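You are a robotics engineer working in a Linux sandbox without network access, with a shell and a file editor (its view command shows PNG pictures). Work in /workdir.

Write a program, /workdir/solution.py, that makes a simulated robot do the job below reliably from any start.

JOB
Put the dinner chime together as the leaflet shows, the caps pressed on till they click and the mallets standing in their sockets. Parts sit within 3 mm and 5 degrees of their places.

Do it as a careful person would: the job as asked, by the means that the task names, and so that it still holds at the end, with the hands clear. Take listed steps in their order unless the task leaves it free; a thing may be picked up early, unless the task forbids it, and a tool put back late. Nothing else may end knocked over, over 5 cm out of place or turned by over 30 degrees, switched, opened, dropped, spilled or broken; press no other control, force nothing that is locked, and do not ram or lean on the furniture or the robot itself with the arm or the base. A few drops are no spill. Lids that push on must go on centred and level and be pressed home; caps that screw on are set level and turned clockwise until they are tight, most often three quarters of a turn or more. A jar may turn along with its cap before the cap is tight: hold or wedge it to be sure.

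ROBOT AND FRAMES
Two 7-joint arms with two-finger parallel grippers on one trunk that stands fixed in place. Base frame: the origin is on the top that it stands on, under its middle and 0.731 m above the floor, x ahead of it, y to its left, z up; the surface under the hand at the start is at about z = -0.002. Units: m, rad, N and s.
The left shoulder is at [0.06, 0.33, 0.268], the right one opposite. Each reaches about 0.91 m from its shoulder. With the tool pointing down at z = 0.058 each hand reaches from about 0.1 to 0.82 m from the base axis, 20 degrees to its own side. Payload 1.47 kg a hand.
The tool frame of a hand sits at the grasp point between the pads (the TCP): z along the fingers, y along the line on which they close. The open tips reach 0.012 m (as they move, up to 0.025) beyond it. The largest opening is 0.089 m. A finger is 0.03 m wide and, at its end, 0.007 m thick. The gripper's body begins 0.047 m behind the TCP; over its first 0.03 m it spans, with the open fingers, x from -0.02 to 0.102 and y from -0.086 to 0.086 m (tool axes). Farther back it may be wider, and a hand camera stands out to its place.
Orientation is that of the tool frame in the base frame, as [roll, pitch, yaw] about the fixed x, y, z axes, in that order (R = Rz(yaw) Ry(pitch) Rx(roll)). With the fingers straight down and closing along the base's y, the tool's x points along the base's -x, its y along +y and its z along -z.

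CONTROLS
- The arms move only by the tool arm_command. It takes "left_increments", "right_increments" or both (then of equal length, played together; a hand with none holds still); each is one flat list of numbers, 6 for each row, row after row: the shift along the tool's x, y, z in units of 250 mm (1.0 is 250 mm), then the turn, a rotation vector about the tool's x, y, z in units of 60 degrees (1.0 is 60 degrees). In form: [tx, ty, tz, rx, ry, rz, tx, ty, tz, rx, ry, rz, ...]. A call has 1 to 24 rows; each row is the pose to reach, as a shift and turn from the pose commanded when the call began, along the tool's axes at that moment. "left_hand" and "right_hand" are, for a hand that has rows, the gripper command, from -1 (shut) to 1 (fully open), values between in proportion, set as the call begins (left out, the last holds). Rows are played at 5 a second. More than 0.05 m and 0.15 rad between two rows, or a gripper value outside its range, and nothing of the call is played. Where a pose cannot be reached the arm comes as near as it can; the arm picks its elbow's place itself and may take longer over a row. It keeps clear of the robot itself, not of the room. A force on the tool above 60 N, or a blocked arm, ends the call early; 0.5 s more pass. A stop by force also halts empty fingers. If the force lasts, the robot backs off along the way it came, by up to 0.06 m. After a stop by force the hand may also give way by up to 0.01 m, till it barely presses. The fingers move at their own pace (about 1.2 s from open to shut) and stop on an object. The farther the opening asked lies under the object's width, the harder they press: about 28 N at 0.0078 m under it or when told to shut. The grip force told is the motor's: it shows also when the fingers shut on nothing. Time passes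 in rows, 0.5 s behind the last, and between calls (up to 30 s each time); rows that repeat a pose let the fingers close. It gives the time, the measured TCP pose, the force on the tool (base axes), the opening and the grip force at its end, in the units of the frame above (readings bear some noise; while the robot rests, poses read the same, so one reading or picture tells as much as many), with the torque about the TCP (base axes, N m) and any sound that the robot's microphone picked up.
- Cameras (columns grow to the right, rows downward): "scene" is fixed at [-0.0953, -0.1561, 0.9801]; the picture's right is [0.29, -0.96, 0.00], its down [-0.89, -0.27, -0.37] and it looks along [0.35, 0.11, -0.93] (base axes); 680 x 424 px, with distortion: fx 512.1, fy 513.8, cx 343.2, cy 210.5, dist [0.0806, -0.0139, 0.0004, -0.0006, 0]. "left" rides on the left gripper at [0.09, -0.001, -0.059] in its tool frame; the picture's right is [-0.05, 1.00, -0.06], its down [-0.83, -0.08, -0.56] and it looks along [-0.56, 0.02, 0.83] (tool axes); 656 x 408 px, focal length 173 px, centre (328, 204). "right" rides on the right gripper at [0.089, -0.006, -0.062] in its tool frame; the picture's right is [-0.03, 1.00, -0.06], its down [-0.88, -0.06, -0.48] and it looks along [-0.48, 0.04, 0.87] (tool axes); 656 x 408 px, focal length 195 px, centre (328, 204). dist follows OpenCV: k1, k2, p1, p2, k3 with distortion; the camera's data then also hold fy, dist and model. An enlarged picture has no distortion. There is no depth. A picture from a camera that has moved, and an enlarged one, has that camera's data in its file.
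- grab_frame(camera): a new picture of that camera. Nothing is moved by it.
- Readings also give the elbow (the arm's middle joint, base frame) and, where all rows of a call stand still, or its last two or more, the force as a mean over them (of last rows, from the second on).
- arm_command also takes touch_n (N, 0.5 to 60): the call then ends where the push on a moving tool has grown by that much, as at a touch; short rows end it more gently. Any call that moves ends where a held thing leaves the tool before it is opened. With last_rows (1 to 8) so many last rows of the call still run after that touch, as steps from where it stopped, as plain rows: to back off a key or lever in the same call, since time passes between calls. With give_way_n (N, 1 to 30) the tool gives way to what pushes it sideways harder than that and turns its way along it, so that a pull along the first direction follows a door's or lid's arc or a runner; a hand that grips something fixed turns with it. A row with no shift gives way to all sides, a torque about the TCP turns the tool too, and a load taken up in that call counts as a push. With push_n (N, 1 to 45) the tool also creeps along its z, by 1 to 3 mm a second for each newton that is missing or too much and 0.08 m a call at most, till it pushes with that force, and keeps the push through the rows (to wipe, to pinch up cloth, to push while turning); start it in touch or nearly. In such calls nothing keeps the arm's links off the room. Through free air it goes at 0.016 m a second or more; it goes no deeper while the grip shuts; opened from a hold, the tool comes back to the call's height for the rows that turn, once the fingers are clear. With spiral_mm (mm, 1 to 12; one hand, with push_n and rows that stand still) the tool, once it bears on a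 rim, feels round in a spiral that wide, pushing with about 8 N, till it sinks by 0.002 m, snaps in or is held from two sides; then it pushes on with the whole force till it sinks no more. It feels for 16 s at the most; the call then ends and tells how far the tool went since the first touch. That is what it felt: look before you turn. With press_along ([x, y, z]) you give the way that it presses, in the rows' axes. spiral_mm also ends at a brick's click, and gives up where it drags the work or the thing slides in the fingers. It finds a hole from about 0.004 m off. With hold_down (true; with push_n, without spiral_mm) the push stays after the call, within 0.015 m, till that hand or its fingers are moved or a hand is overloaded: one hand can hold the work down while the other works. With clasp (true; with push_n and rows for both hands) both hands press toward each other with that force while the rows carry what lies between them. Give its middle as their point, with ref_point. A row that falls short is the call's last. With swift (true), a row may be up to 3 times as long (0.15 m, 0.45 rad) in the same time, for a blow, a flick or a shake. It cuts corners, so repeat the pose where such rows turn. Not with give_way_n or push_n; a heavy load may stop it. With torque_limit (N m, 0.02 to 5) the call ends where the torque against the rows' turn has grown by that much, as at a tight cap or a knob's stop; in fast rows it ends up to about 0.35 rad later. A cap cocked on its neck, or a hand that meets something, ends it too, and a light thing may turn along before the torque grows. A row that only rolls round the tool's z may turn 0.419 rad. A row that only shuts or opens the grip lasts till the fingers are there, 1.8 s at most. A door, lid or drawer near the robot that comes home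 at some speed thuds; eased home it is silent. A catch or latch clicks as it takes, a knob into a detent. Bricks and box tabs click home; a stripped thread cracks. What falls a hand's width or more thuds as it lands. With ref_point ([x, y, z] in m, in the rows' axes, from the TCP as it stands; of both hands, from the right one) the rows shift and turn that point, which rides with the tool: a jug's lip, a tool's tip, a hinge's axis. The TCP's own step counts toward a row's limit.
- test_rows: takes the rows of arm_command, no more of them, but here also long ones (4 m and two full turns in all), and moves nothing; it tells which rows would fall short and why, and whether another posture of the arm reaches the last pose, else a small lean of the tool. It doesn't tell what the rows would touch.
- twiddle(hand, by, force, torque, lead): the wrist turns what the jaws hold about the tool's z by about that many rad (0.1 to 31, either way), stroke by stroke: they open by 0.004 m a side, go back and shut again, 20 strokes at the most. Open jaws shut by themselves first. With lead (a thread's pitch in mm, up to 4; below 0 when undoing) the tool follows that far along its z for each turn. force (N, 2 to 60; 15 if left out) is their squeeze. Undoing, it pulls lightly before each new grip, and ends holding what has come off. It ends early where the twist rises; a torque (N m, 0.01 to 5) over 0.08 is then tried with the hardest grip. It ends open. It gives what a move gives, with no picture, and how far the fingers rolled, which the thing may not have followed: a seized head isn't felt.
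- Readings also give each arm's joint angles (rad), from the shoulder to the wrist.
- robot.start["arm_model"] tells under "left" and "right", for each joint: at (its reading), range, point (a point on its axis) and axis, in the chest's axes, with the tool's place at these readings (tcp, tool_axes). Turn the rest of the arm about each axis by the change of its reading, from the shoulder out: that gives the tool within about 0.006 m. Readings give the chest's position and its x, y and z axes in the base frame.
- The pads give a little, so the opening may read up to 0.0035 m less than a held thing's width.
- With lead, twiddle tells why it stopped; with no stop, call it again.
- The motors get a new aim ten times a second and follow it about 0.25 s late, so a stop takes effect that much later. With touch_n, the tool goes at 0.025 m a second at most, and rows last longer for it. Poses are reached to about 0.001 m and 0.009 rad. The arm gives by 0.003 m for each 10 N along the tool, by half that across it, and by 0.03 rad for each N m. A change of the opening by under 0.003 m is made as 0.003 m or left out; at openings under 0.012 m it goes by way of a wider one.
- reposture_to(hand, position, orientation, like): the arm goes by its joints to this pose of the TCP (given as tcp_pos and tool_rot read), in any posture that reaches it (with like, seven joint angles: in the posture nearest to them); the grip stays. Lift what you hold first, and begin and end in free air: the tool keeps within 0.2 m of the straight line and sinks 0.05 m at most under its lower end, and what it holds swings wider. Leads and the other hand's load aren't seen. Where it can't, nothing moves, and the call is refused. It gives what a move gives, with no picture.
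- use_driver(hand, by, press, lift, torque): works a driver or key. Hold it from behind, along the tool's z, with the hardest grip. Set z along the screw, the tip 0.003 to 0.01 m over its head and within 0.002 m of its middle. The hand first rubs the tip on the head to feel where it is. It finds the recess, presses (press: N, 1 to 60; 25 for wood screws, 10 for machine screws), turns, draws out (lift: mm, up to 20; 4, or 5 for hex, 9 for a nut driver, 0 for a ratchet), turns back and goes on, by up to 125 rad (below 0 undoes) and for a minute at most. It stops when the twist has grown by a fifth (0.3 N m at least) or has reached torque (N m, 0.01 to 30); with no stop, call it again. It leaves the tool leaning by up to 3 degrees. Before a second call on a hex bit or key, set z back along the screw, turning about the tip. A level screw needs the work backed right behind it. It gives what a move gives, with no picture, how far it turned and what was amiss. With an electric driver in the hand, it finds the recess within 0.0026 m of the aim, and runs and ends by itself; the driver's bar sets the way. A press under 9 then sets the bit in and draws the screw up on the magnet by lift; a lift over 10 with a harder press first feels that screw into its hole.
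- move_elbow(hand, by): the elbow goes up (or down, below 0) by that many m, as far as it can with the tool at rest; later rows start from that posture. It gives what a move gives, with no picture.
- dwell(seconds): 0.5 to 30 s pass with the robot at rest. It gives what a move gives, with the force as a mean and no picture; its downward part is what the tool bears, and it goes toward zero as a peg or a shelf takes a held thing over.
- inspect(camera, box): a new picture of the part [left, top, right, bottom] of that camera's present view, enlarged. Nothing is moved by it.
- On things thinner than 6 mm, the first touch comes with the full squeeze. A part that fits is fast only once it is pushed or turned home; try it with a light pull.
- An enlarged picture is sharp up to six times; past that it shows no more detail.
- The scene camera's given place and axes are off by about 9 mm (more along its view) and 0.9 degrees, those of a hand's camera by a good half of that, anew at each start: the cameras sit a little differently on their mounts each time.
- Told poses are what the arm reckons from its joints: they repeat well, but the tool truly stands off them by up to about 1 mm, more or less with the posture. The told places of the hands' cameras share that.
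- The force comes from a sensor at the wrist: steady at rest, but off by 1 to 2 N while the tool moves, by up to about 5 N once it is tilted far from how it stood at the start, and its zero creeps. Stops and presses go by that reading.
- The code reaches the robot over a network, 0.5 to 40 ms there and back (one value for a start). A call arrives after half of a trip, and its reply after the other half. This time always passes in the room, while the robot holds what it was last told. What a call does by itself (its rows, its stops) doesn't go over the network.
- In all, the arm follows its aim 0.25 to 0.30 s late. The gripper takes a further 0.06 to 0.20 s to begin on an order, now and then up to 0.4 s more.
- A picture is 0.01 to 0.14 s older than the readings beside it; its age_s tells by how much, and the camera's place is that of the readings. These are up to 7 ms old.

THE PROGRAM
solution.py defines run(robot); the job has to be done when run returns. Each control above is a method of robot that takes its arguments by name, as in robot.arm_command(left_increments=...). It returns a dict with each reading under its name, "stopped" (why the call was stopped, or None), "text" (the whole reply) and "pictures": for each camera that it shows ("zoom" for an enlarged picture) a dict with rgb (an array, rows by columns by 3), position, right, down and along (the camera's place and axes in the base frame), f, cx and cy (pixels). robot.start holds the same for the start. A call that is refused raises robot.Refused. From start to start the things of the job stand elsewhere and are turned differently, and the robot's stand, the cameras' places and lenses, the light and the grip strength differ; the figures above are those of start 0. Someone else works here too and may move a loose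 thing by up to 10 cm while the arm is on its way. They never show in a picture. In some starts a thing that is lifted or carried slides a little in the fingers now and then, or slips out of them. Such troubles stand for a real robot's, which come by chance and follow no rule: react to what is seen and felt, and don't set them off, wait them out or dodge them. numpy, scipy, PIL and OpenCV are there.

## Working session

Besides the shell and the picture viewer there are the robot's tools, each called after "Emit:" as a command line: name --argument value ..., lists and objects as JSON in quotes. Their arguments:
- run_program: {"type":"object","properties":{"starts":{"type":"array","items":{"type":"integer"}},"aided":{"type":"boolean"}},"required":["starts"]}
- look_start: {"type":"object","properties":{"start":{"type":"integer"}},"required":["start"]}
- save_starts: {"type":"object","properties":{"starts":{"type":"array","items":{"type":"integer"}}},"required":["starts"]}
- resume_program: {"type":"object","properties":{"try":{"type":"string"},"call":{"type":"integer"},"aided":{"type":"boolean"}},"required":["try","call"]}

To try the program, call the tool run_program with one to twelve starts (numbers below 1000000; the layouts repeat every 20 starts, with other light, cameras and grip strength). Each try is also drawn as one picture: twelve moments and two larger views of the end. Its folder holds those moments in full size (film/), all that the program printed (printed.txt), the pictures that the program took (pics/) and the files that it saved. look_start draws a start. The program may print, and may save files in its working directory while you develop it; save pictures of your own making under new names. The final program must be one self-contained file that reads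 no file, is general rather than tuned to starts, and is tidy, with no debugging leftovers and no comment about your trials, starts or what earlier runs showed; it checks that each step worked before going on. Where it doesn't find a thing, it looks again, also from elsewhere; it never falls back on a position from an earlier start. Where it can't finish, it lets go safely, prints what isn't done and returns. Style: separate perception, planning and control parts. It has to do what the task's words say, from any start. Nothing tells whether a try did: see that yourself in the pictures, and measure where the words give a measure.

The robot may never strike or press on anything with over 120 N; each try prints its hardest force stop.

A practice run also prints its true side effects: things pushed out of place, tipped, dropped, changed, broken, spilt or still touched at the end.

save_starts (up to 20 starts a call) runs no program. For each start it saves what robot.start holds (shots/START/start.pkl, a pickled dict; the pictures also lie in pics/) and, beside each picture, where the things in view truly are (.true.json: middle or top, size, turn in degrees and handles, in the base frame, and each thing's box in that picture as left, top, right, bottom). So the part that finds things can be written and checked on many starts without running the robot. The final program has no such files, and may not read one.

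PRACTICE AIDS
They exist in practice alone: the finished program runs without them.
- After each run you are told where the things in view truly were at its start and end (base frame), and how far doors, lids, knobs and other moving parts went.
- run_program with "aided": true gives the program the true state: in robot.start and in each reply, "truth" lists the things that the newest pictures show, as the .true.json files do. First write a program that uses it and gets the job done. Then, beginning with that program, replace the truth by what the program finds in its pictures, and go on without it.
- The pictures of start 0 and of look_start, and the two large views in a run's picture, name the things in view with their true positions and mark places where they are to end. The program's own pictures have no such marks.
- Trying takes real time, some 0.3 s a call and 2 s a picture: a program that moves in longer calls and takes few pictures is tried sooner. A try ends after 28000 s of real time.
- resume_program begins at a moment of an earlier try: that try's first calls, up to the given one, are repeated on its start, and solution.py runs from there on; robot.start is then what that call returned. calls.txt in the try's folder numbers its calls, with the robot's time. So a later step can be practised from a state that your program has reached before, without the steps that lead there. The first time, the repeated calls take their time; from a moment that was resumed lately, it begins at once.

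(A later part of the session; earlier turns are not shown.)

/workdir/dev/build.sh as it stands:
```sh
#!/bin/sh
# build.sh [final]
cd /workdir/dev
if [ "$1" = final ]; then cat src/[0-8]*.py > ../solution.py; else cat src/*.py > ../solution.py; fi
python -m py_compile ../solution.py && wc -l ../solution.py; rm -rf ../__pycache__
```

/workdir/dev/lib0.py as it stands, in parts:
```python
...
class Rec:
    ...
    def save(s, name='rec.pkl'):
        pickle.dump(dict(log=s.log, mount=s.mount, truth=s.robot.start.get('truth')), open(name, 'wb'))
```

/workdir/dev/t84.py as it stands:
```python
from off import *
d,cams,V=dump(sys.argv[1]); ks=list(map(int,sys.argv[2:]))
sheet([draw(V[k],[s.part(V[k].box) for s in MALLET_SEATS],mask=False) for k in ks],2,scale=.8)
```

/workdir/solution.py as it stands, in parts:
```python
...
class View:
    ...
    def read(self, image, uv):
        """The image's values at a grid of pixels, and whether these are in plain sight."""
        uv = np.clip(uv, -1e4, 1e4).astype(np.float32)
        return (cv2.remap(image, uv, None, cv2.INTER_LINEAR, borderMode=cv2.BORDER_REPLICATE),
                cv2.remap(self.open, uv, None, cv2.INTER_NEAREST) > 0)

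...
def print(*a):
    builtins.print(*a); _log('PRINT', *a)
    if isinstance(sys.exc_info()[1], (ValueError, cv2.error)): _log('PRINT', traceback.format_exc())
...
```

Emit:
run_program --starts '[309,314]' --aided true

```text
start 309: the program ran to its end; ended at 1718 s after 1030 calls; force stops 0; side effects: none; picture: runs/063_start309/film.png
truly, at the start (base frame, m): chime box middle [0.275, -0.032, 0.026], turned 3.0 degrees; red spot tone bar middle [0.271, 0.21, 0.011], turned 93.0 degrees; yellow spot tone bar middle [0.289, 0.336, 0.011], turned 101.0 degrees; green spot tone bar middle [0.286, 0.161, 0.011], turned 88.0 degrees; blue spot tone bar middle [0.282, 0.279, 0.011], turned 91.0 degrees; chime mallet middle [0.327, -0.296, 0.014], turned -89.0 degrees; chime mallet middle [0.328, -0.349, 0.014], turned -89.0 degrees; bar cap middle [0.343, -0.191, 0.002], turned -81.0 degrees; bar cap middle [0.198, -0.327, 0.002], turned -130.0 degrees; bar cap middle [0.353, -0.233, 0.007], turned 12.0 degrees; bar cap middle [0.387, -0.217, 0.007], turned 60.0 degrees; mallet tray middle [0.333, -0.296, 0.005], turned -89.0 degrees; leaflet middle [0.555, -0.082, 0.122], turned -87.0 degrees; bar tray middle [0.289, 0.239, 0.001], turned -92.0 degrees; yellow t-shirt middle [0.472, -0.504, 0.028], its own corners (two of the hem, then the upper outer ends) [[0.463, -0.431, 0.0], [0.475, -0.498, 0.0], [0.384, -0.556, 0.0], [0.54, -0.449, 0.0]], the middle of its top edge [0.456, -0.584, 0.003], 21% lying open; clothes basket middle [0.463, -0.502, 0.034], turned -176.0 degrees
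truly, at the end (base frame, m): chime box middle [0.275, -0.032, 0.026], turned 3.0 degrees; red spot tone bar middle [0.188, -0.036, 0.043], turned -177.0 degrees; yellow spot tone bar middle [0.238, -0.034, 0.043], turned 3.0 degrees; green spot tone bar middle [0.288, -0.03, 0.043], turned -177.0 degrees; blue spot tone bar middle [0.338, -0.027, 0.043], turned -177.0 degrees; chime mallet middle [0.369, 0.032, 0.079], turned -141.0 degrees; chime mallet middle [0.373, -0.046, 0.079], turned 10.0 degrees; bar cap middle [0.286, 0.009, 0.055], turned -49.0 degrees; bar cap middle [0.185, 0.015, 0.055], turned -78.0 degrees; bar cap middle [0.236, 0.011, 0.055], turned 65.0 degrees; bar cap middle [0.337, 0.008, 0.055], turned 93.0 degrees; mallet tray middle [0.333, -0.296, 0.005], turned -89.0 degrees; yellow t-shirt middle [0.472, -0.504, 0.028], its own corners (two of the hem, then the upper outer ends) [[0.463, -0.431, 0.0], [0.475, -0.498, 0.0], [0.384, -0.556, 0.0], [0.54, -0.449, 0.0]], the middle of its top edge [0.456, -0.584, 0.003], 21% lying open; clothes basket middle [0.463, -0.502, 0.034], turned -176.0 degrees; bar tray middle [0.289, 0.239, 0.001], turned -92.0 degrees
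The chime is put together.
clock 1718 calls 1030 views 210 cpu 110

start 314: the program ran to its end; ended at 1492 s after 930 calls; force stops 0; side effects: none; picture: runs/063_start314/film.png
truly, at the start (base frame, m): chime box middle [0.276, -0.057, 0.029], turned -101.0 degrees; red spot tone bar middle [0.395, 0.14, 0.013], turned -97.0 degrees; yellow spot tone bar middle [0.418, 0.2, 0.013], turned 79.0 degrees; green spot tone bar middle [0.404, 0.316, 0.013], turned 83.0 degrees; blue spot tone bar middle [0.404, 0.257, 0.013], turned 73.0 degrees; chime mallet middle [0.344, -0.39, 0.013], turned -97.0 degrees; chime mallet middle [0.337, -0.444, 0.013], turned -97.0 degrees; bar cap middle [0.325, -0.338, 0.007], turned -118.0 degrees; bar cap middle [0.269, -0.339, 0.007], turned -152.0 degrees; bar cap middle [0.416, -0.358, 0.007], turned 20.0 degrees; mallet tray middle [0.351, -0.392, 0.004], turned -97.0 degrees; leaflet middle [0.632, -0.173, 0.129], turned -102.0 degrees; bar tray middle [0.412, 0.236, 0.001], turned -101.0 degrees; yellow t-shirt middle [0.47, -0.657, 0.032], its own corners (two of the hem, then the upper outer ends) [[0.473, -0.572, -0.001], [0.474, -0.65, -0.001], [0.359, -0.699, -0.001], [0.558, -0.607, -0.001]], the middle of its top edge [0.436, -0.744, 0.003], 21% lying open; clothes basket middle [0.46, -0.653, 0.034], turned 174.0 degrees
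truly, at the end (base frame, m): chime box middle [0.276, -0.057, 0.029], turned -101.0 degrees; red spot tone bar middle [0.294, 0.03, 0.048], turned -101.0 degrees; yellow spot tone bar middle [0.284, -0.021, 0.048], turned 79.0 degrees; green spot tone bar middle [0.275, -0.071, 0.048], turned 79.0 degrees; blue spot tone bar middle [0.265, -0.122, 0.048], turned 79.0 degrees; chime mallet middle [0.316, -0.164, 0.089], turned 20.0 degrees; chime mallet middle [0.239, -0.151, 0.089], turned 162.0 degrees; bar cap middle [0.3, -0.129, 0.062], turned -69.0 degrees; bar cap middle [0.345, 0.021, 0.062], turned 86.0 degrees; bar cap middle [0.329, -0.029, 0.062], turned -101.0 degrees; bar cap middle [0.314, -0.079, 0.062], turned 69.0 degrees; mallet tray middle [0.351, -0.392, 0.004], turned -97.0 degrees; bar tray middle [0.412, 0.236, 0.001], turned -101.0 degrees; yellow t-shirt middle [0.47, -0.657, 0.032], its own corners (two of the hem, then the upper outer ends) [[0.473, -0.572, -0.001], [0.474, -0.65, -0.001], [0.359, -0.699, -0.001], [0.558, -0.607, -0.001]], the middle of its top edge [0.436, -0.744, 0.003], 21% lying open; clothes basket middle [0.46, -0.653, 0.034], turned 174.0 degrees; leaflet middle [0.632, -0.173, 0.129], turned -102.0 degrees
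While fitting the yellow bar: it has slipped out of the fingers.
While fitting the green bar: it has slipped out of the fingers.
The chime is put together.
clock 1492 calls 930 views 209 cpu 108
```

```bash
cd /workdir/runs && for s in 309 314; do L=$(ls -d 0*_start$s | tail -1)/log.txt; echo $L; grep "RESULT\|sits False\|PRINT" $L | cut -c1-170; done; cd ../dev && ./build.sh final
```

```text
063_start309/log.txt
 854.1 c510 v121 RESULT goes 1 true mm, deg [(0.7, 0), (0.3, 0)] []
1064.8 c639 v144 RESULT goes 5 true mm, deg [(1.6, 2), (1.4, 1)] []
1351.2 c809 v172 RESULT goes 7 true mm, deg [(0.4, 0), (1.9, 1)] []
1460.1 c874 v183 RESULT goes 2 true mm, deg [(1.4, 0), (1.4, 0)] []
1600.8 c960 v198 RESULT goes 3 true mm, deg [(0.6, 0), (1.3, 0)] []
1710.2 c1026 v209 RESULT goes 2 true mm, deg [(1.5, 0), (1.2, 0)] []
1718.2 c1030 v209 PRINT The chime is put together.
1718.2 c1030 v209 PRINT clock 1718 calls 1030 views 210 cpu 110
063_start314/log.txt
 262.6 c155 v48 PRINT While fitting the yellow bar: it has slipped out of the fingers.
 347.6 c208 v61 PRINT While fitting the green bar: it has slipped out of the fingers.
 971.0 c606 v148 RESULT goes 4 true mm, deg [(1.8, 1), (1.8, 0)] []
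1107.4 c691 v163 RESULT goes 3 true mm, deg [(1.8, 0), (0.5, 1)] []
1191.8 c744 v173 RESULT goes 1 true mm, deg [(1.7, 0), (0.8, 0)] []
1273.8 c794 v183 RESULT goes 1 true mm, deg [(1.1, 0), (1.7, 0)] []
1355.1 c844 v193 RESULT goes 1 true mm, deg [(0.9, 0), (1.3, 2)] []
1485.4 c927 v208 RESULT goes 3 true mm, deg [(1.2, 2), (1.0, 0)] []
1491.8 c930 v208 PRINT The chime is put together.
1491.8 c930 v208 PRINT clock 1492 calls 930 views 209 cpu 108
2224 ../solution.py
```

```bash
cd /workdir/dev && ./build.sh final && python lint.py; grep -c "truth\|pickle\|_log" ../solution.py; rm -rf src_v9; cp -r src src_v9; ls ../runs | tail -3
```

```text
2224 ../solution.py
unused ['run']
[('fit', 52), ('standing_things', 37)]
0
062_start301
063_start309
063_start314
```

Emit:
run_program --starts '[401,402,403,404,405,406,407,408,409,410]' --aided false

```text
start 401: the program ran to its end; ended at 904 s after 549 calls; force stops 0; side effects: none; picture: runs/064_start401/film.png
truly, at the start (base frame, m): chime box middle [0.258, 0.034, 0.036], turned -173.0 degrees; red spot tone bar middle [0.367, 0.414, 0.016], turned -92.0 degrees; yellow spot tone bar middle [0.384, 0.304, 0.016], turned -87.0 degrees; green spot tone bar middle [0.373, 0.348, 0.016], turned -88.0 degrees; blue spot tone bar middle [0.391, 0.237, 0.016], turned -102.0 degrees; chime mallet middle [0.388, -0.276, 0.018], turned -91.0 degrees; chime mallet middle [0.387, -0.33, 0.018], turned -91.0 degrees; bar cap middle [0.235, -0.312, 0.006], turned -94.0 degrees; bar cap middle [0.277, -0.142, 0.006], turned -109.0 degrees; bar cap middle [0.341, -0.162, 0.006], turned 74.0 degrees; bar cap middle [0.454, -0.237, 0.012], turned 97.0 degrees; bar tray middle [0.382, 0.33, 0.005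], turned -87.0 degrees; leaflet middle [0.65, 0.017, 0.149], turned -91.0 degrees; mallet tray middle [0.396, -0.277, 0.008], turned -91.0 degrees
truly, at the end (base frame, m): chime box middle [0.259, 0.034, 0.036], turned -173.0 degrees; red spot tone bar middle [0.347, 0.045, 0.056], turned -173.0 degrees; yellow spot tone bar middle [0.296, 0.039, 0.056], turned -173.0 degrees; green spot tone bar middle [0.245, 0.033, 0.056], turned -172.0 degrees; blue spot tone bar middle [0.194, 0.025, 0.056], turned -173.0 degrees; chime mallet middle [0.157, 0.042, 0.101], turned 95.0 degrees; chime mallet middle [0.168, -0.038, 0.101], turned 16.0 degrees; bar cap middle [0.199, -0.011, 0.071], turned 149.0 degrees; bar cap middle [0.353, -0.006, 0.071], turned -111.0 degrees; bar cap middle [0.302, -0.007, 0.071], turned 112.0 degrees; bar cap middle [0.25, -0.009, 0.071], turned 154.0 degrees; bar tray middle [0.382, 0.329, 0.005], turned -87.0 degrees; mallet tray middle [0.396, -0.276, 0.008], turned -90.0 degrees; yellow t-shirt middle [0.516, -0.538, 0.036], its own corners (two of the hem, then the upper outer ends) [[0.515, -0.454, 0.004], [0.521, -0.531, 0.004], [0.409, -0.586, 0.003], [0.601, -0.483, 0.003]], the middle of its top edge [0.488, -0.626, 0.007], 21% lying open; clothes basket middle [0.507, -0.534, 0.039], turned 178.0 degrees
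The chime is put together.

start 402: the program ran to its end; ended at 878 s after 545 calls; force stops 0; side effects: none; picture: runs/064_start402/film.png
truly, at the start (base frame, m): chime box middle [0.338, 0.044, 0.026], turned -84.0 degrees; red spot tone bar middle [0.304, 0.413, 0.009], turned -80.0 degrees; yellow spot tone bar middle [0.338, 0.351, 0.009], turned 90.0 degrees; green spot tone bar middle [0.322, 0.304, 0.009], turned -88.0 degrees; blue spot tone bar middle [0.324, 0.256, 0.009], turned 99.0 degrees; chime mallet middle [0.352, -0.219, 0.011], turned -81.0 degrees; chime mallet middle [0.359, -0.27, 0.011], turned -81.0 degrees; bar cap middle [0.198, -0.088, 0.0], turned -15.0 degrees; bar cap middle [0.314, -0.169, 0.006], turned 74.0 degrees; bar cap middle [0.329, -0.106, 0.0], turned 61.0 degrees; bar cap middle [0.429, -0.166, 0.006], turned 14.0 degrees; mallet tray middle [0.358, -0.219, 0.002], turned -81.0 degrees; leaflet middle [0.557, 0.107, 0.117], turned -88.0 degrees; yellow t-shirt middle [0.486, -0.445, 0.026], its own corners (two of the hem, then the upper outer ends) [[0.479, -0.37, -0.003], [0.489, -0.438, -0.003], [0.395, -0.495, -0.003], [0.557, -0.39, -0.003]], the middle of its top edge [0.468, -0.525, 0.001], 20% lying open; bar tray middle [0.321, 0.329, -0.001], turned -88.0 degrees; clothes basket middle [0.477, -0.443, 0.029], turned -178.0 degrees
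truly, at the end (base frame, m): chime box middle [0.339, 0.044, 0.026], turned -84.0 degrees; red spot tone bar middle [0.329, 0.127, 0.045], turned -84.0 degrees; yellow spot tone bar middle [0.335, 0.079, 0.045], turned 96.0 degrees; green spot tone bar middle [0.34, 0.03, 0.045], turned -84.0 degrees; blue spot tone bar middle [0.346, -0.018, 0.045], turned 96.0 degrees; chime mallet middle [0.405, -0.043, 0.085], turned -147.0 degrees; chime mallet middle [0.328, -0.052, 0.085], turned -165.0 degrees; bar cap middle [0.378, 0.084, 0.058], turned -51.0 degrees; bar cap middle [0.379, 0.035, 0.058], turned 79.0 degrees; bar cap middle [0.38, -0.014, 0.058], turned 48.0 degrees; bar cap middle [0.378, 0.133, 0.058], turned 40.0 degrees; bar tray middle [0.321, 0.329, -0.001], turned -88.0 degrees; yellow t-shirt middle [0.486, -0.445, 0.026], its own corners (two of the hem, then the upper outer ends) [[0.479, -0.37, -0.003], [0.489, -0.438, -0.003], [0.395, -0.495, -0.003], [0.557, -0.39, -0.003]], the middle of its top edge [0.468, -0.525, 0.001], 20% lying open; clothes basket middle [0.477, -0.443, 0.029], turned -178.0 degrees; mallet tray middle [0.358, -0.219, 0.002], turned -81.0 degrees; leaflet middle [0.557, 0.107, 0.117], turned -88.0 degrees
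The chime is put together.

start 403: the program ran to its end; ended at 718 s after 452 calls; force stops 0; side effects: none; picture: runs/064_start403/film.png
truly, at the start (base frame, m): chime box middle [0.255, 0.074, 0.031], turned -85.0 degrees; red spot tone bar middle [0.355, 0.43, 0.014], turned -83.0 degrees; yellow spot tone bar middle [0.328, 0.319, 0.014], turned 77.0 degrees; green spot tone bar middle [0.364, 0.25, 0.014], turned 90.0 degrees; blue spot tone bar middle [0.369, 0.375, 0.014], turned -96.0 degrees; chime mallet middle [0.347, -0.205, 0.014], turned -92.0 degrees; chime mallet middle [0.346, -0.239, 0.014], turned -93.0 degrees; bar cap middle [0.385, -0.139, 0.008], turned 97.0 degrees; bar cap middle [0.271, -0.153, 0.008], turned 58.0 degrees; bar cap middle [0.209, -0.136, 0.002], turned -77.0 degrees; bar cap middle [0.44, -0.168, 0.008], turned 103.0 degrees; bar tray middle [0.357, 0.348, 0.002], turned -98.0 degrees; mallet tray middle [0.354, -0.205, 0.005], turned -92.0 degrees; leaflet middle [0.602, 0.081, 0.134], turned -91.0 degrees
truly, at the end (base frame, m): chime box middle [0.255, 0.074, 0.031], turned -85.0 degrees; red spot tone bar middle [0.249, 0.162, 0.051], turned -86.0 degrees; yellow spot tone bar middle [0.253, 0.111, 0.051], turned 95.0 degrees; green spot tone bar middle [0.257, 0.06, 0.051], turned 95.0 degrees; blue spot tone bar middle [0.261, 0.009, 0.051], turned -85.0 degrees; chime mallet middle [0.243, -0.024, 0.094], turned 1.0 degrees; chime mallet middle [0.323, -0.019, 0.094], turned 0.0 degrees; bar cap middle [0.297, 0.012, 0.066], turned 121.0 degrees; bar cap middle [0.297, 0.064, 0.066], turned 62.0 degrees; bar cap middle [0.3, 0.166, 0.066], turned -92.0 degrees; bar cap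 middle [0.298, 0.115, 0.066], turned 127.0 degrees; bar tray middle [0.357, 0.348, 0.002], turned -98.0 degrees; yellow t-shirt middle [0.487, -0.472, 0.032], its own corners (two of the hem, then the upper outer ends) [[0.483, -0.389, 0.0], [0.491, -0.465, 0.0], [0.384, -0.522, 0.0], [0.568, -0.415, 0.0]], the middle of its top edge [0.463, -0.559, 0.004], 21% lying open; clothes basket middle [0.477, -0.468, 0.036], turned 180.0 degrees; mallet tray middle [0.354, -0.204, 0.005], turned -92.0 degrees
The chime is put together.

start 404: the program ran to its end; ended at 779 s after 501 calls; force stops 0; side effects: none; picture: runs/064_start404/film.png
truly, at the start (base frame, m): chime box middle [0.275, 0.001, 0.03], turned 9.0 degrees; red spot tone bar middle [0.32, 0.243, 0.017], turned 95.0 degrees; yellow spot tone bar middle [0.316, 0.291, 0.017], turned 93.0 degrees; green spot tone bar middle [0.313, 0.343, 0.017], turned 92.0 degrees; blue spot tone bar middle [0.326, 0.197, 0.017], turned -81.0 degrees; chime mallet middle [0.318, -0.256, 0.018], turned -91.0 degrees; chime mallet middle [0.317, -0.307, 0.018], turned -91.0 degrees; bar cap middle [0.203, -0.184, 0.007], turned 39.0 degrees; bar cap middle [0.205, -0.137, 0.007], turned -143.0 degrees; bar cap middle [0.245, -0.227, 0.012], turned -99.0 degrees; bar cap middle [0.405, -0.207, 0.012], turned -10.0 degrees; mallet tray middle [0.324, -0.257, 0.01], turned -91.0 degrees; yellow t-shirt middle [0.464, -0.457, 0.032], its own corners (two of the hem, then the upper outer ends) [[0.457, -0.384, 0.005], [0.466, -0.451, 0.005], [0.374, -0.506, 0.004], [0.533, -0.404, 0.004]], the middle of its top edge [0.445, -0.535, 0.008], 20% lying open; leaflet middle [0.552, 0.008, 0.114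], turned -88.0 degrees; clothes basket middle [0.455, -0.455, 0.034], turned -178.0 degrees; bar tray middle [0.318, 0.267, 0.007], turned -85.0 degrees
truly, at the end (base frame, m): chime box middle [0.275, 0.002, 0.03], turned 9.0 degrees; red spot tone bar middle [0.194, -0.012, 0.046], turned 9.0 degrees; yellow spot tone bar middle [0.241, -0.003, 0.046], turned 9.0 degrees; green spot tone bar middle [0.288, 0.005, 0.046], turned 9.0 degrees; blue spot tone bar middle [0.335, 0.012, 0.046], turned 9.0 degrees; chime mallet middle [0.368, -0.001, 0.082], turned -2.0 degrees; chime mallet middle [0.357, 0.071, 0.082], turned 18.0 degrees; bar cap middle [0.234, 0.038, 0.058], turned 37.0 degrees; bar cap middle [0.186, 0.036, 0.058], turned 157.0 degrees; bar cap middle [0.282, 0.041, 0.058], turned -98.0 degrees; bar cap middle [0.329, 0.045, 0.058], turned 10.0 degrees; yellow t-shirt middle [0.464, -0.457, 0.032], its own corners (two of the hem, then the upper outer ends) [[0.457, -0.384, 0.005], [0.466, -0.451, 0.005], [0.374, -0.506, 0.004], [0.533, -0.404, 0.004]], the middle of its top edge [0.445, -0.535, 0.008], 20% lying open; clothes basket middle [0.455, -0.455, 0.034], turned -178.0 degrees; bar tray middle [0.318, 0.267, 0.007], turned -85.0 degrees; mallet tray middle [0.324, -0.257, 0.01], turned -91.0 degrees
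The chime is put together.

start 405: the program ran to its end; ended at 803 s after 504 calls; force stops 0; side effects: none; picture: runs/064_start405/film.png
truly, at the start (base frame, m): chime box middle [0.263, -0.069, 0.021], turned -88.0 degrees; red spot tone bar middle [0.285, 0.221, 0.006], turned 103.0 degrees; yellow spot tone bar middle [0.313, 0.169, 0.006], turned 103.0 degrees; green spot tone bar middle [0.295, 0.311, 0.006], turned 102.0 degrees; blue spot tone bar middle [0.276, 0.263, 0.006], turned 104.0 degrees; chime mallet middle [0.316, -0.285, 0.008], turned -86.0 degrees; chime mallet middle [0.319, -0.335, 0.008], turned -86.0 degrees; bar cap middle [0.243, -0.259, 0.003], turned -179.0 degrees; bar cap middle [0.185, -0.248, -0.003], turned 123.0 degrees; bar cap middle [0.335, -0.246, 0.003], turned -122.0 degrees; bar cap middle [0.373, -0.245, 0.003], turned -107.0 degrees; leaflet middle [0.54, -0.002, 0.107], turned -86.0 degrees; mallet tray middle [0.322, -0.285, 0.0], turned -86.0 degrees; bar tray middle [0.297, 0.24, -0.004], turned -77.0 degrees; yellow t-shirt middle [0.464, -0.491, 0.023], its own corners (two of the hem, then the upper outer ends) [[0.454, -0.418, -0.005], [0.466, -0.485, -0.005], [0.375, -0.543, -0.005], [0.531, -0.436, -0.005]], the middle of its top edge [0.447, -0.571, -0.001], 20% lying open; clothes basket middle [0.455, -0.489, 0.028], turned -176.0 degrees
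truly, at the end (base frame, m): chime box middle [0.263, -0.069, 0.021], turned -88.0 degrees; red spot tone bar middle [0.26, 0.013, 0.038], turned 92.0 degrees; yellow spot tone bar middle [0.262, -0.034, 0.038], turned 92.0 degrees; green spot tone bar middle [0.264, -0.082, 0.038], turned 92.0 degrees; blue spot tone bar middle [0.266, -0.129, 0.038], turned 92.0 degrees; chime mallet middle [0.248, -0.161, 0.074], turned -12.0 degrees; chime mallet middle [0.321, -0.158, 0.074], turned 46.0 degrees; bar cap middle [0.304, -0.032, 0.05], turned 177.0 degrees; bar cap middle [0.308, 0.015, 0.05], turned 86.0 degrees; bar cap middle [0.301, -0.08, 0.05], turned -81.0 degrees; bar cap middle [0.299, -0.127, 0.05], turned -66.0 degrees; yellow t-shirt middle [0.464, -0.491, 0.023], its own corners (two of the hem, then the upper outer ends) [[0.454, -0.418, -0.005], [0.466, -0.485, -0.005], [0.375, -0.543, -0.005], [0.531, -0.436, -0.005]], the middle of its top edge [0.447, -0.571, -0.001], 20% lying open; mallet tray middle [0.321, -0.285, 0.0], turned -86.0 degrees; clothes basket middle [0.455, -0.489, 0.028], turned -176.0 degrees; bar tray middle [0.297, 0.24, -0.004], turned -77.0 degrees
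The chime is put together.

start 406: the program ran to its end; ended at 934 s after 571 calls; force stops 0; side effects: none; picture: runs/064_start406/film.png
truly, at the start (base frame, m): chime box middle [0.274, -0.091, 0.029], turned -95.0 degrees; red spot tone bar middle [0.304, 0.176, 0.01], turned 78.0 degrees; yellow spot tone bar middle [0.317, 0.282, 0.01], turned 80.0 degrees; green spot tone bar middle [0.315, 0.227, 0.01], turned 78.0 degrees; blue spot tone bar middle [0.291, 0.109, 0.01], turned 67.0 degrees; chime mallet middle [0.244, -0.393, 0.011], turned -94.0 degrees; chime mallet middle [0.24, -0.448, 0.011], turned -94.0 degrees; bar cap middle [0.171, -0.329, 0.006], turned -27.0 degrees; bar cap middle [0.216, -0.327, 0.006], turned -79.0 degrees; bar cap middle [0.264, -0.268, 0.0], turned 144.0 degrees; bar cap middle [0.347, -0.352, 0.006], turned -47.0 degrees; leaflet middle [0.541, -0.16, 0.126], turned -93.0 degrees; yellow t-shirt middle [0.381, -0.645, 0.03], its own corners (two of the hem, then the upper outer ends) [[0.382, -0.562, -0.003], [0.385, -0.639, -0.003], [0.273, -0.69, -0.003], [0.466, -0.594, -0.003]], the middle of its top edge [0.351, -0.732, 0.001], 20% lying open; clothes basket middle [0.371, -0.642, 0.034], turned 176.0 degrees; bar tray middle [0.309, 0.202, -0.001], turned -102.0 degrees
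truly, at the end (base frame, m): chime box middle [0.275, -0.091, 0.029], turned -95.0 degrees; red spot tone bar middle [0.282, -0.002, 0.049], turned 85.0 degrees; yellow spot tone bar middle [0.277, -0.054, 0.049], turned 85.0 degrees; green spot tone bar middle [0.272, -0.105, 0.049], turned 85.0 degrees; blue spot tone bar middle [0.269, -0.157, 0.049], turned 85.0 degrees; chime mallet middle [0.325, -0.193, 0.093], turned -7.0 degrees; chime mallet middle [0.246, -0.189, 0.093], turned -169.0 degrees; bar cap middle [0.324, -0.057, 0.064], turned 9.0 degrees; bar cap middle [0.314, -0.108, 0.064], turned -144.0 degrees; bar cap middle [0.334, -0.006, 0.064], turned 159.0 degrees; bar cap middle [0.305, -0.16, 0.064], turned 28.0 degrees; mallet tray middle [0.251, -0.394, 0.002], turned -94.0 degrees; bar tray middle [0.309, 0.202, -0.001], turned -102.0 degrees; yellow t-shirt middle [0.381, -0.645, 0.03], its own corners (two of the hem, then the upper outer ends) [[0.382, -0.562, -0.003], [0.385, -0.639, -0.003], [0.273, -0.69, -0.003], [0.466, -0.594, -0.003]], the middle of its top edge [0.351, -0.732, 0.001], 20% lying open; clothes basket middle [0.371, -0.642, 0.034], turned 176.0 degrees; leaflet middle [0.541, -0.16, 0.126], turned -93.0 degrees
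While fitting the blue bar: it has slipped out of the fingers.
The chime is put together.

start 407: the program ran to its end; ended at 815 s after 493 calls; force stops 0; side effects: none; picture: runs/064_start407/film.png
truly, at the start (base frame, m): chime box middle [0.211, -0.009, 0.028], turned 48.0 degrees; red spot tone bar middle [0.268, 0.25, 0.01], turned 93.0 degrees; yellow spot tone bar middle [0.264, 0.368, 0.01], turned 94.0 degrees; green spot tone bar middle [0.271, 0.199, 0.01], turned 93.0 degrees; blue spot tone bar middle [0.265, 0.302, 0.01], turned 93.0 degrees; chime mallet middle [0.26, -0.256, 0.012], turned -90.0 degrees; chime mallet middle [0.261, -0.308, 0.012], turned -90.0 degrees; bar cap middle [0.136, -0.196, 0.001], turned -100.0 degrees; bar cap middle [0.257, -0.183, 0.006], turned 45.0 degrees; bar cap middle [0.135, -0.157, 0.001], turned -158.0 degrees; bar cap middle [0.348, -0.217, 0.006], turned 145.0 degrees; leaflet middle [0.495, -0.025, 0.124], turned -91.0 degrees; mallet tray middle [0.267, -0.256, 0.003], turned -90.0 degrees; yellow t-shirt middle [0.397, -0.475, 0.026], its own corners (two of the hem, then the upper outer ends) [[0.392, -0.401, -0.002], [0.4, -0.469, -0.002], [0.305, -0.522, -0.002], [0.468, -0.423, -0.002]], the middle of its top edge [0.376, -0.554, 0.001], 20% lying open; clothes basket middle [0.388, -0.472, 0.031], turned -180.0 degrees; bar tray middle [0.267, 0.276, -0.001], turned -87.0 degrees
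truly, at the end (base frame, m): chime box middle [0.211, -0.009, 0.028], turned 48.0 degrees; red spot tone bar middle [0.153, -0.072, 0.047], turned 48.0 degrees; yellow spot tone bar middle [0.186, -0.036, 0.047], turned 48.0 degrees; green spot tone bar middle [0.219, 0.001, 0.047], turned -132.0 degrees; blue spot tone bar middle [0.253, 0.038, 0.047], turned 48.0 degrees; chime mallet middle [0.288, 0.048, 0.089], turned 39.0 degrees; chime mallet middle [0.233, 0.1, 0.089], turned 117.0 degrees; bar cap middle [0.19, 0.027, 0.061], turned -98.0 degrees; bar cap middle [0.227, 0.061, 0.061], turned 83.0 degrees; bar cap middle [0.117, -0.039, 0.061], turned 39.0 degrees; bar cap middle [0.154, -0.006, 0.061], turned -157.0 degrees; yellow t-shirt middle [0.397, -0.475, 0.026], its own corners (two of the hem, then the upper outer ends) [[0.392, -0.401, -0.002], [0.4, -0.469, -0.002], [0.305, -0.522, -0.002], [0.468, -0.423, -0.002]], the middle of its top edge [0.376, -0.554, 0.001], 20% lying open; clothes basket middle [0.388, -0.472, 0.031], turned -180.0 degrees; bar tray middle [0.267, 0.276, -0.001], turned -87.0 degrees; mallet tray middle [0.267, -0.256, 0.003], turned -89.0 degrees
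The chime is put together.

start 408: the program ran to its end; ended at 813 s after 499 calls; force stops 0; side effects: none; picture: runs/064_start408/film.png
truly, at the start (base frame, m): chime box middle [0.265, -0.021, 0.033], turned -5.0 degrees; red spot tone bar middle [0.29, 0.335, 0.016], turned -90.0 degrees; yellow spot tone bar middle [0.295, 0.175, 0.016], turned -92.0 degrees; green spot tone bar middle [0.297, 0.226, 0.016], turned 88.0 degrees; blue spot tone bar middle [0.284, 0.279, 0.016], turned 83.0 degrees; chime mallet middle [0.357, -0.282, 0.019], turned 5.0 degrees; chime mallet middle [0.409, -0.278, 0.019], turned 5.0 degrees; bar cap middle [0.323, -0.188, 0.013], turned -174.0 degrees; bar cap middle [0.355, -0.181, 0.013], turned -22.0 degrees; bar cap middle [0.332, -0.343, 0.013], turned -119.0 degrees; bar cap middle [0.299, -0.228, 0.013], turned 77.0 degrees; mallet tray middle [0.357, -0.276, 0.01], turned 5.0 degrees; leaflet middle [0.561, 0.02, 0.13], turned -85.0 degrees; bar tray middle [0.297, 0.251, 0.006], turned -92.0 degrees; yellow t-shirt middle [0.515, -0.492, 0.033], its own corners (two of the hem, then the upper outer ends) [[0.502, -0.419, 0.005], [0.517, -0.485, 0.005], [0.428, -0.548, 0.005], [0.581, -0.433, 0.005]], the middle of its top edge [0.502, -0.573, 0.008], 21% lying open; clothes basket middle [0.506, -0.49, 0.039], turned -174.0 degrees
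truly, at the end (base frame, m): chime box middle [0.265, -0.021, 0.033], turned -5.0 degrees; red spot tone bar middle [0.181, -0.013, 0.051], turned 175.0 degrees; yellow spot tone bar middle [0.229, -0.017, 0.051], turned -5.0 degrees; green spot tone bar middle [0.278, -0.021, 0.051], turned 175.0 degrees; blue spot tone bar middle [0.327, -0.026, 0.051], turned -5.0 degrees; chime mallet middle [0.358, -0.048, 0.089], turned -2.0 degrees; chime mallet middle [0.365, 0.027, 0.089], turned -142.0 degrees; bar cap middle [0.282, 0.017, 0.064], turned -129.0 degrees; bar cap middle [0.33, 0.009, 0.064], turned 2.0 degrees; bar cap middle [0.185, 0.036, 0.064], turned 25.0 degrees; bar cap middle [0.234, 0.026, 0.064], turned 101.0 degrees; mallet tray middle [0.356, -0.275, 0.01], turned 5.0 degrees; bar tray middle [0.297, 0.251, 0.006], turned -92.0 degrees; yellow t-shirt middle [0.515, -0.492, 0.033], its own corners (two of the hem, then the upper outer ends) [[0.502, -0.419, 0.005], [0.517, -0.485, 0.005], [0.428, -0.548, 0.005], [0.581, -0.433, 0.005]], the middle of its top edge [0.502, -0.573, 0.008], 21% lying open; clothes basket middle [0.506, -0.49, 0.039], turned -174.0 degrees
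The chime is put together.

start 409: the program ran to its end; ended at 791 s after 489 calls; force stops 0; side effects: none; picture: runs/064_start409/film.png
truly, at the start (base frame, m): chime box middle [0.275, -0.032, 0.026], turned 3.0 degrees; red spot tone bar middle [0.271, 0.21, 0.011], turned 93.0 degrees; yellow spot tone bar middle [0.289, 0.336, 0.011], turned 101.0 degrees; green spot tone bar middle [0.286, 0.161, 0.011], turned 88.0 degrees; blue spot tone bar middle [0.282, 0.279, 0.011], turned 91.0 degrees; chime mallet middle [0.327, -0.296, 0.014], turned -89.0 degrees; chime mallet middle [0.328, -0.349, 0.014], turned -89.0 degrees; bar cap middle [0.343, -0.191, 0.002], turned -81.0 degrees; bar cap middle [0.198, -0.327, 0.002], turned -130.0 degrees; bar cap middle [0.353, -0.233, 0.007], turned 12.0 degrees; bar cap middle [0.387, -0.217, 0.007], turned 60.0 degrees; mallet tray middle [0.333, -0.296, 0.005], turned -89.0 degrees; leaflet middle [0.555, -0.082, 0.122], turned -87.0 degrees; yellow t-shirt middle [0.472, -0.504, 0.028], its own corners (two of the hem, then the upper outer ends) [[0.463, -0.431, 0.0], [0.475, -0.498, 0.0], [0.384, -0.556, 0.0], [0.54, -0.449, 0.0]], the middle of its top edge [0.456, -0.584, 0.003], 21% lying open; bar tray middle [0.289, 0.239, 0.001], turned -92.0 degrees; clothes basket middle [0.463, -0.502, 0.034], turned -176.0 degrees
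truly, at the end (base frame, m): chime box middle [0.275, -0.032, 0.026], turned 3.0 degrees; red spot tone bar middle [0.188, -0.036, 0.043], turned -177.0 degrees; yellow spot tone bar middle [0.238, -0.033, 0.043], turned 3.0 degrees; green spot tone bar middle [0.288, -0.031, 0.043], turned -177.0 degrees; blue spot tone bar middle [0.339, -0.028, 0.043], turned -177.0 degrees; chime mallet middle [0.372, -0.046, 0.079], turned -8.0 degrees; chime mallet middle [0.368, 0.031, 0.079], turned 12.0 degrees; bar cap middle [0.286, 0.009, 0.055], turned -48.0 degrees; bar cap middle [0.185, 0.015, 0.055], turned -77.0 degrees; bar cap middle [0.236, 0.011, 0.055], turned 44.0 degrees; bar cap middle [0.337, 0.008, 0.055], turned 89.0 degrees; mallet tray middle [0.333, -0.295, 0.005], turned -89.0 degrees; yellow t-shirt middle [0.472, -0.504, 0.028], its own corners (two of the hem, then the upper outer ends) [[0.463, -0.431, 0.0], [0.475, -0.498, 0.0], [0.384, -0.556, 0.0], [0.54, -0.449, 0.0]], the middle of its top edge [0.456, -0.584, 0.003], 21% lying open; clothes basket middle [0.463, -0.502, 0.034], turned -176.0 degrees; bar tray middle [0.289, 0.239, 0.001], turned -92.0 degrees
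The chime is put together.

start 410: the program ran to its end; ended at 735 s after 443 calls; force stops 0; side effects: none; picture: runs/064_start410/film.png
truly, at the start (base frame, m): chime box middle [0.342, -0.046, 0.029], turned 177.0 degrees; red spot tone bar middle [0.411, 0.201, 0.013], turned -93.0 degrees; yellow spot tone bar middle [0.402, 0.328, 0.013], turned 90.0 degrees; green spot tone bar middle [0.401, 0.149, 0.013], turned 90.0 degrees; blue spot tone bar middle [0.401, 0.269, 0.013], turned 90.0 degrees; chime mallet middle [0.343, -0.334, 0.016], turned -91.0 degrees; chime mallet middle [0.341, -0.394, 0.016], turned -91.0 degrees; bar cap middle [0.213, -0.216, 0.002], turned 77.0 degrees; bar cap middle [0.207, -0.347, 0.002], turned 60.0 degrees; bar cap middle [0.399, -0.2, 0.002], turned -115.0 degrees; bar cap middle [0.451, -0.267, 0.008], turned -97.0 degrees; mallet tray middle [0.35, -0.335, 0.005], turned -91.0 degrees; bar tray middle [0.401, 0.239, 0.001], turned -90.0 degrees; yellow t-shirt middle [0.489, -0.599, 0.033], its own corners (two of the hem, then the upper outer ends) [[0.489, -0.514, 0.0], [0.494, -0.592, 0.0], [0.382, -0.645, -0.001], [0.574, -0.545, -0.001]], the middle of its top edge [0.46, -0.687, 0.004], 21% lying open; clothes basket middle [0.48, -0.595, 0.037], turned 177.0 degrees; leaflet middle [0.65, -0.066, 0.132], turned -95.0 degrees
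truly, at the end (base frame, m): chime box middle [0.342, -0.046, 0.029], turned 177.0 degrees; red spot tone bar middle [0.44, -0.052, 0.048], turned 177.0 degrees; yellow spot tone bar middle [0.383, -0.048, 0.048], turned -3.0 degrees; green spot tone bar middle [0.327, -0.045, 0.048], turned -3.0 degrees; blue spot tone bar middle [0.271, -0.043, 0.048], turned -3.0 degrees; chime mallet middle [0.23, -0.107, 0.089], turned 25.0 degrees; chime mallet middle [0.234, -0.021, 0.089], turned 123.0 degrees; bar cap middle [0.437, -0.108, 0.062], turned 23.0 degrees; bar cap middle [0.325, -0.091, 0.062], turned 147.0 degrees; bar cap middle [0.381, -0.099, 0.062], turned -88.0 degrees; bar cap middle [0.268, -0.083, 0.062], turned -30.0 degrees; mallet tray middle [0.35, -0.335, 0.005], turned -91.0 degrees; bar tray middle [0.401, 0.239, 0.001], turned -90.0 degrees; yellow t-shirt middle [0.489, -0.599, 0.033], its own corners (two of the hem, then the upper outer ends) [[0.489, -0.514, 0.0], [0.494, -0.592, 0.0], [0.382, -0.645, -0.001], [0.574, -0.545, -0.001]], the middle of its top edge [0.46, -0.687, 0.004], 21% lying open; clothes basket middle [0.48, -0.595, 0.037], turned 177.0 degrees
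The chime is put together.
```

```bash
cd /workdir && cat dev/t83.py && ls runs | tail -15 && wc -l solution.py && ls runs/064_start401 runs/064_start401/film
```

```text
import numpy as np
# true end places (mm) as told by run 057: box (x,y,z,turn), bars r,y,g,b (x,y,z,turn), mallets, caps
R={
309:[(275,-32,26,3),(188,-36,43,-177),(238,-34,43,3),(288,-30,43,-177),(339,-28,43,-177),(373,-46,79),(366,31,79),(286,9,55),(185,15,55),(236,11,55),(337,8,55)],
310:[(342,-46,29,177),(440,-51,48,177),(384,-48,48,-3),(327,-45,48,-3),(270,-42,48,-3),(230,-106,89),(234,-19,89),(437,-108,62),(268,-83,62),(381,-99,62),(325,-91,62)],
311:[(241,22,31,159),(325,-9,48,159),(276,9,48,-21),(228,28,48,-21),(179,45,48,-21),(126,1,85),(154,77,85),(260,-35,61),(213,-12,61),(307,-59,61),(165,11,61)],
312:[(259,53,30,-22),(177,86,48,-22),(225,67,48,-22),(272,49,48,-22),(320,29,48,-22),(343,-2,88),(373,73,89),(195,134,62),(333,63,62),(287,86,62),(241,110,62)],
313:[(287,22,28,74),(264,-59,45,74),(278,-13,45,74),(291,34,45,74),(305,80,45,74),(331,105,81),(260,126,81),(271,90,57),(236,0,57),(217,-45,57),(254,45,57)],
314:[(276,-57,29,-101),(293,30,48,-101),(283,-21,48,79),(274,-72,48,79),(264,-121,48,79),(316,-166,89),(238,-150,89),(329,-29,62),(344,21,62),(314,-79,62),(300,-129,62)],
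315:[(287,-51,29,-79),(272,32,46,-80),(281,-16,46,100),(291,-64,46,-80),(299,-113,46,101),(286,-147,82),(360,-133,82),(320,42,58),(333,-106,58),(324,-8,58),(328,-57,58)],
316:[(179,64,31,106),(202,-17,49,106),(188,30,49,106),(176,77,49,-74),(163,124,49,106),(172,159,87),(100,139,87),(147,18,62),(154,-30,62),(129,114,62),(138,66,62)],
318:[(281,-9,30,-167),(379,15,50,13),(322,1,50,13),(266,-12,50,13),(209,-26,50,-167),(189,-100,96),(167,-13,96),(219,-66,66),(393,-42,66),(335,-49,66),(277,-57,66)],
319:[(272,-62,29,6),(178,-72,50,-174),(232,-65,50,6),(287,-60,50,6),(342,-54,50,-174),(379,-72,95),(370,12,95),(172,-17,65),(337,-16,65),(282,-17,65),(227,-17,65)],
320:[(324,-20,31,-86),(318,68,49,94),(322,18,49,94),(326,-34,49,-85),(329,-85,49,-85),(312,-119,87),(391,-114,87),(366,-30,62),(369,73,62),(367,21,62),(365,-82,62)],
}
X=(-90,-38,14,66); L=(190,168,150,134)
bars=np.array([(x,0) for x in X]); caps=np.array([(x,.276*l) for x,l in zip(X,L)]); soc=np.array([(100,60),(100,-20)])
for k,r in R.items():
    b=np.array(r[0],float); best=None
    P=np.array([p[:2] for p in r[1:]])-b[:2]
    for a in np.radians(b[3]+np.linspace(-.5,.5,11)):
        Q=P@np.array([[np.cos(a),-np.sin(a)],[np.sin(a),np.cos(a)]])
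        for s in np.arange(.88,1.14,.002):
            near=lambda A,B:np.linalg.norm(A[:,None]-s*B,axis=-1).min(0)
            e=np.r_[np.linalg.norm(Q[:4]-s*bars,axis=1),near(Q[6:],caps),near(Q[4:6],soc)]
            if best is None or (e[:8]**2).sum()<best[0]: best=((e[:8]**2).sum(),s,e)
    _,s,e=best; z=np.array([p[2] for p in r[1:]])-b[2]
    print(k,f'scale {s:.3f} worst mm: bars {e[:4].max():.1f} caps {e[4:8].max():.1f} mallets {e[8:].max():.1f}; bar turn {max(abs((p[3]-b[3]+90)%180-90) for p in r[1:5]):.0f} deg; heights bars {set(z[:4].tolist())} caps {set(z[6:].tolist())} mallets {set(z[4:6].tolist())}')
060_start301
061_start301
062_start301
063_start309
063_start314
064_start401
064_start402
064_start403
064_start404
064_start405
064_start406
064_start407
064_start408
064_start409
064_start410
2224 solution.py
runs/064_start401:
calls.txt
film
film.png
pics
printed.txt
solution.py

runs/064_start401/film:
00_0s.png
01_28s.png
02_72s.png
03_103s.png
04_156s.png
05_203s.png
06_291s.png
07_359s.png
08_499s.png
09_618s.png
10_813s.png
11_904s.png
```

```bash
cd /workdir && python3 - <<'EOF'
import re
s=open('dev/t83.py').read()
new='''R={
401:[(259,34,36,-173),(347,45,56,-173),(296,39,56,-173),(245,33,56,-172),(194,25,56,-173),(157,42,101),(168,-38,101),(199,-11,71),(353,-6,71),(302,-7,71),(250,-9,71)],
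402:[(339,44,26,-84),(329,127,45,-84),(335,79,45,96),(340,30,45,-84),(346,-18,45,96),(405,-43,85),(328,-52,85),(378,84,58),(379,35,58),(380,-14,58),(378,133,58)],
403:[(255,74,31,-85),(249,162,51,-86),(253,111,51,95),(257,60,51,95),(261,9,51,-85),(243,-24,94),(323,-19,94),(297,12,66),(297,64,66),(300,166,66),(298,115,66)],
404:[(275,2,30,9),(194,-12,46,9),(241,-3,46,9),(288,5,46,9),(335,12,46,9),(368,-1,82),(357,71,82),(234,38,58),(186,36,58),(282,41,58),(329,45,58)],
405:[(263,-69,21,-88),(260,13,38,92),(262,-34,38,92),(264,-82,38,92),(266,-129,38,92),(248,-161,74),(321,-158,74),(304,-32,50),(308,15,50),(301,-80,50),(299,-127,50)],
406:[(275,-91,29,-95),(282,-2,49,85),(277,-54,49,85),(272,-105,49,85),(269,-157,49,85),(325,-193,93),(246,-189,93),(324,-57,64),(314,-108,64),(334,-6,64),(305,-160,64)],
407:[(211,-9,28,48),(153,-72,47,48),(186,-36,47,48),(219,1,47,-132),(253,38,47,48),(288,48,89),(233,100,89),(190,27,61),(227,61,61),(117,-39,61),(154,-6,61)],
408:[(265,-21,33,-5),(181,-13,51,175),(229,-17,51,-5),(278,-21,51,175),(327,-26,51,-5),(358,-48,89),(365,27,89),(282,17,64),(330,9,64),(185,36,64),(234,26,64)],
409:[(275,-32,26,3),(188,-36,43,-177),(238,-33,43,3),(288,-31,43,-177),(339,-28,43,-177),(372,-46,79),(368,31,79),(286,9,55),(185,15,55),(236,11,55),(337,8,55)],
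410:[(342,-46,29,177),(440,-52,48,177),(383,-48,48,-3),(327,-45,48,-3),(271,-43,48,-3),(230,-107,89),(234,-21,89),(437,-108,62),(325,-91,62),(381,-99,62),(268,-83,62)],
}
'''
s=re.sub(r'R=\{.*?\n\}\n',new,s,flags=re.S)
open('dev/t84.py','w').write(s)
EOF
python3 dev/t84.py
cmp solution.py runs/064_start410/solution.py && echo same-as-run
for i in 401 402 403 404 405 406 407 408 409 410; do echo "== $i"; cat runs/064_start$i/printed.txt; done
python3 - <<'EOF'
import glob
from PIL import Image, ImageDraw
ims=[]
for i in range(401,411):
    f=sorted(glob.glob(f'/workdir/runs/064_start{i}/film/11_*.png'))[0]
    im=Image.open(f).convert('RGB'); print(im.size)
    ImageDraw.Draw(im).text((5,5),str(i),fill=(255,255,0))
    ims.append(im)
w,h=ims[0].size
sc=min(1,620/w)
w2,h2=int(w*sc),int(h*sc)
M=Image.new('RGB',(w2*3,h2*4))
for k,im in enumerate(ims): M.paste(im.resize((w2,h2),Image.LANCZOS),((k%3)*w2,(k//3)*h2))
M.save('/workdir/dev/final064.png')
EOF
```

```text
401 scale 0.988 worst mm: bars 0.8 caps 0.8 mallets 1.8; bar turn 1 deg; heights bars {20.0} caps {35.0} mallets {65.0}
402 scale 0.934 worst mm: bars 1.1 caps 0.7 mallets 3.2; bar turn 0 deg; heights bars {19.0} caps {32.0} mallets {59.0}
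403 scale 0.986 worst mm: bars 1.1 caps 0.7 mallets 1.8; bar turn 1 deg; heights bars {20.0} caps {35.0} mallets {63.0}
404 scale 0.914 worst mm: bars 1.0 caps 0.7 mallets 0.8; bar turn 0 deg; heights bars {16.0} caps {28.0} mallets {52.0}
405 scale 0.912 worst mm: bars 0.6 caps 0.8 mallets 0.5; bar turn 0 deg; heights bars {17.0} caps {29.0} mallets {53.0}
406 scale 0.992 worst mm: bars 1.8 caps 1.3 mallets 2.1; bar turn 0 deg; heights bars {20.0} caps {35.0} mallets {64.0}
407 scale 0.950 worst mm: bars 0.9 caps 0.8 mallets 1.1; bar turn 0 deg; heights bars {19.0} caps {33.0} mallets {61.0}
408 scale 0.942 worst mm: bars 1.2 caps 0.9 mallets 1.1; bar turn 0 deg; heights bars {18.0} caps {31.0} mallets {56.0}
409 scale 0.972 worst mm: bars 0.9 caps 0.9 mallets 1.2; bar turn 0 deg; heights bars {17.0} caps {29.0} mallets {53.0}
410 scale 1.090 worst mm: bars 1.1 caps 0.9 mallets 2.3; bar turn 0 deg; heights bars {19.0} caps {33.0} mallets {60.0}
same-as-run
== 401
The chime is put together.
== 402
The chime is put together.
== 403
The chime is put together.
== 404
The chime is put together.
== 405
The chime is put together.
== 406
While fitting the blue bar: it has slipped out of the fingers.
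The chime is put together.
== 407
The chime is put together.
== 408
The chime is put together.
== 409
The chime is put together.
== 410
The chime is put together.
(640, 400)
(640, 400)
(640, 400)
(640, 400)
(640, 400)
(640, 400)
(640, 400)
(640, 400)
(640, 400)
(640, 400)
```

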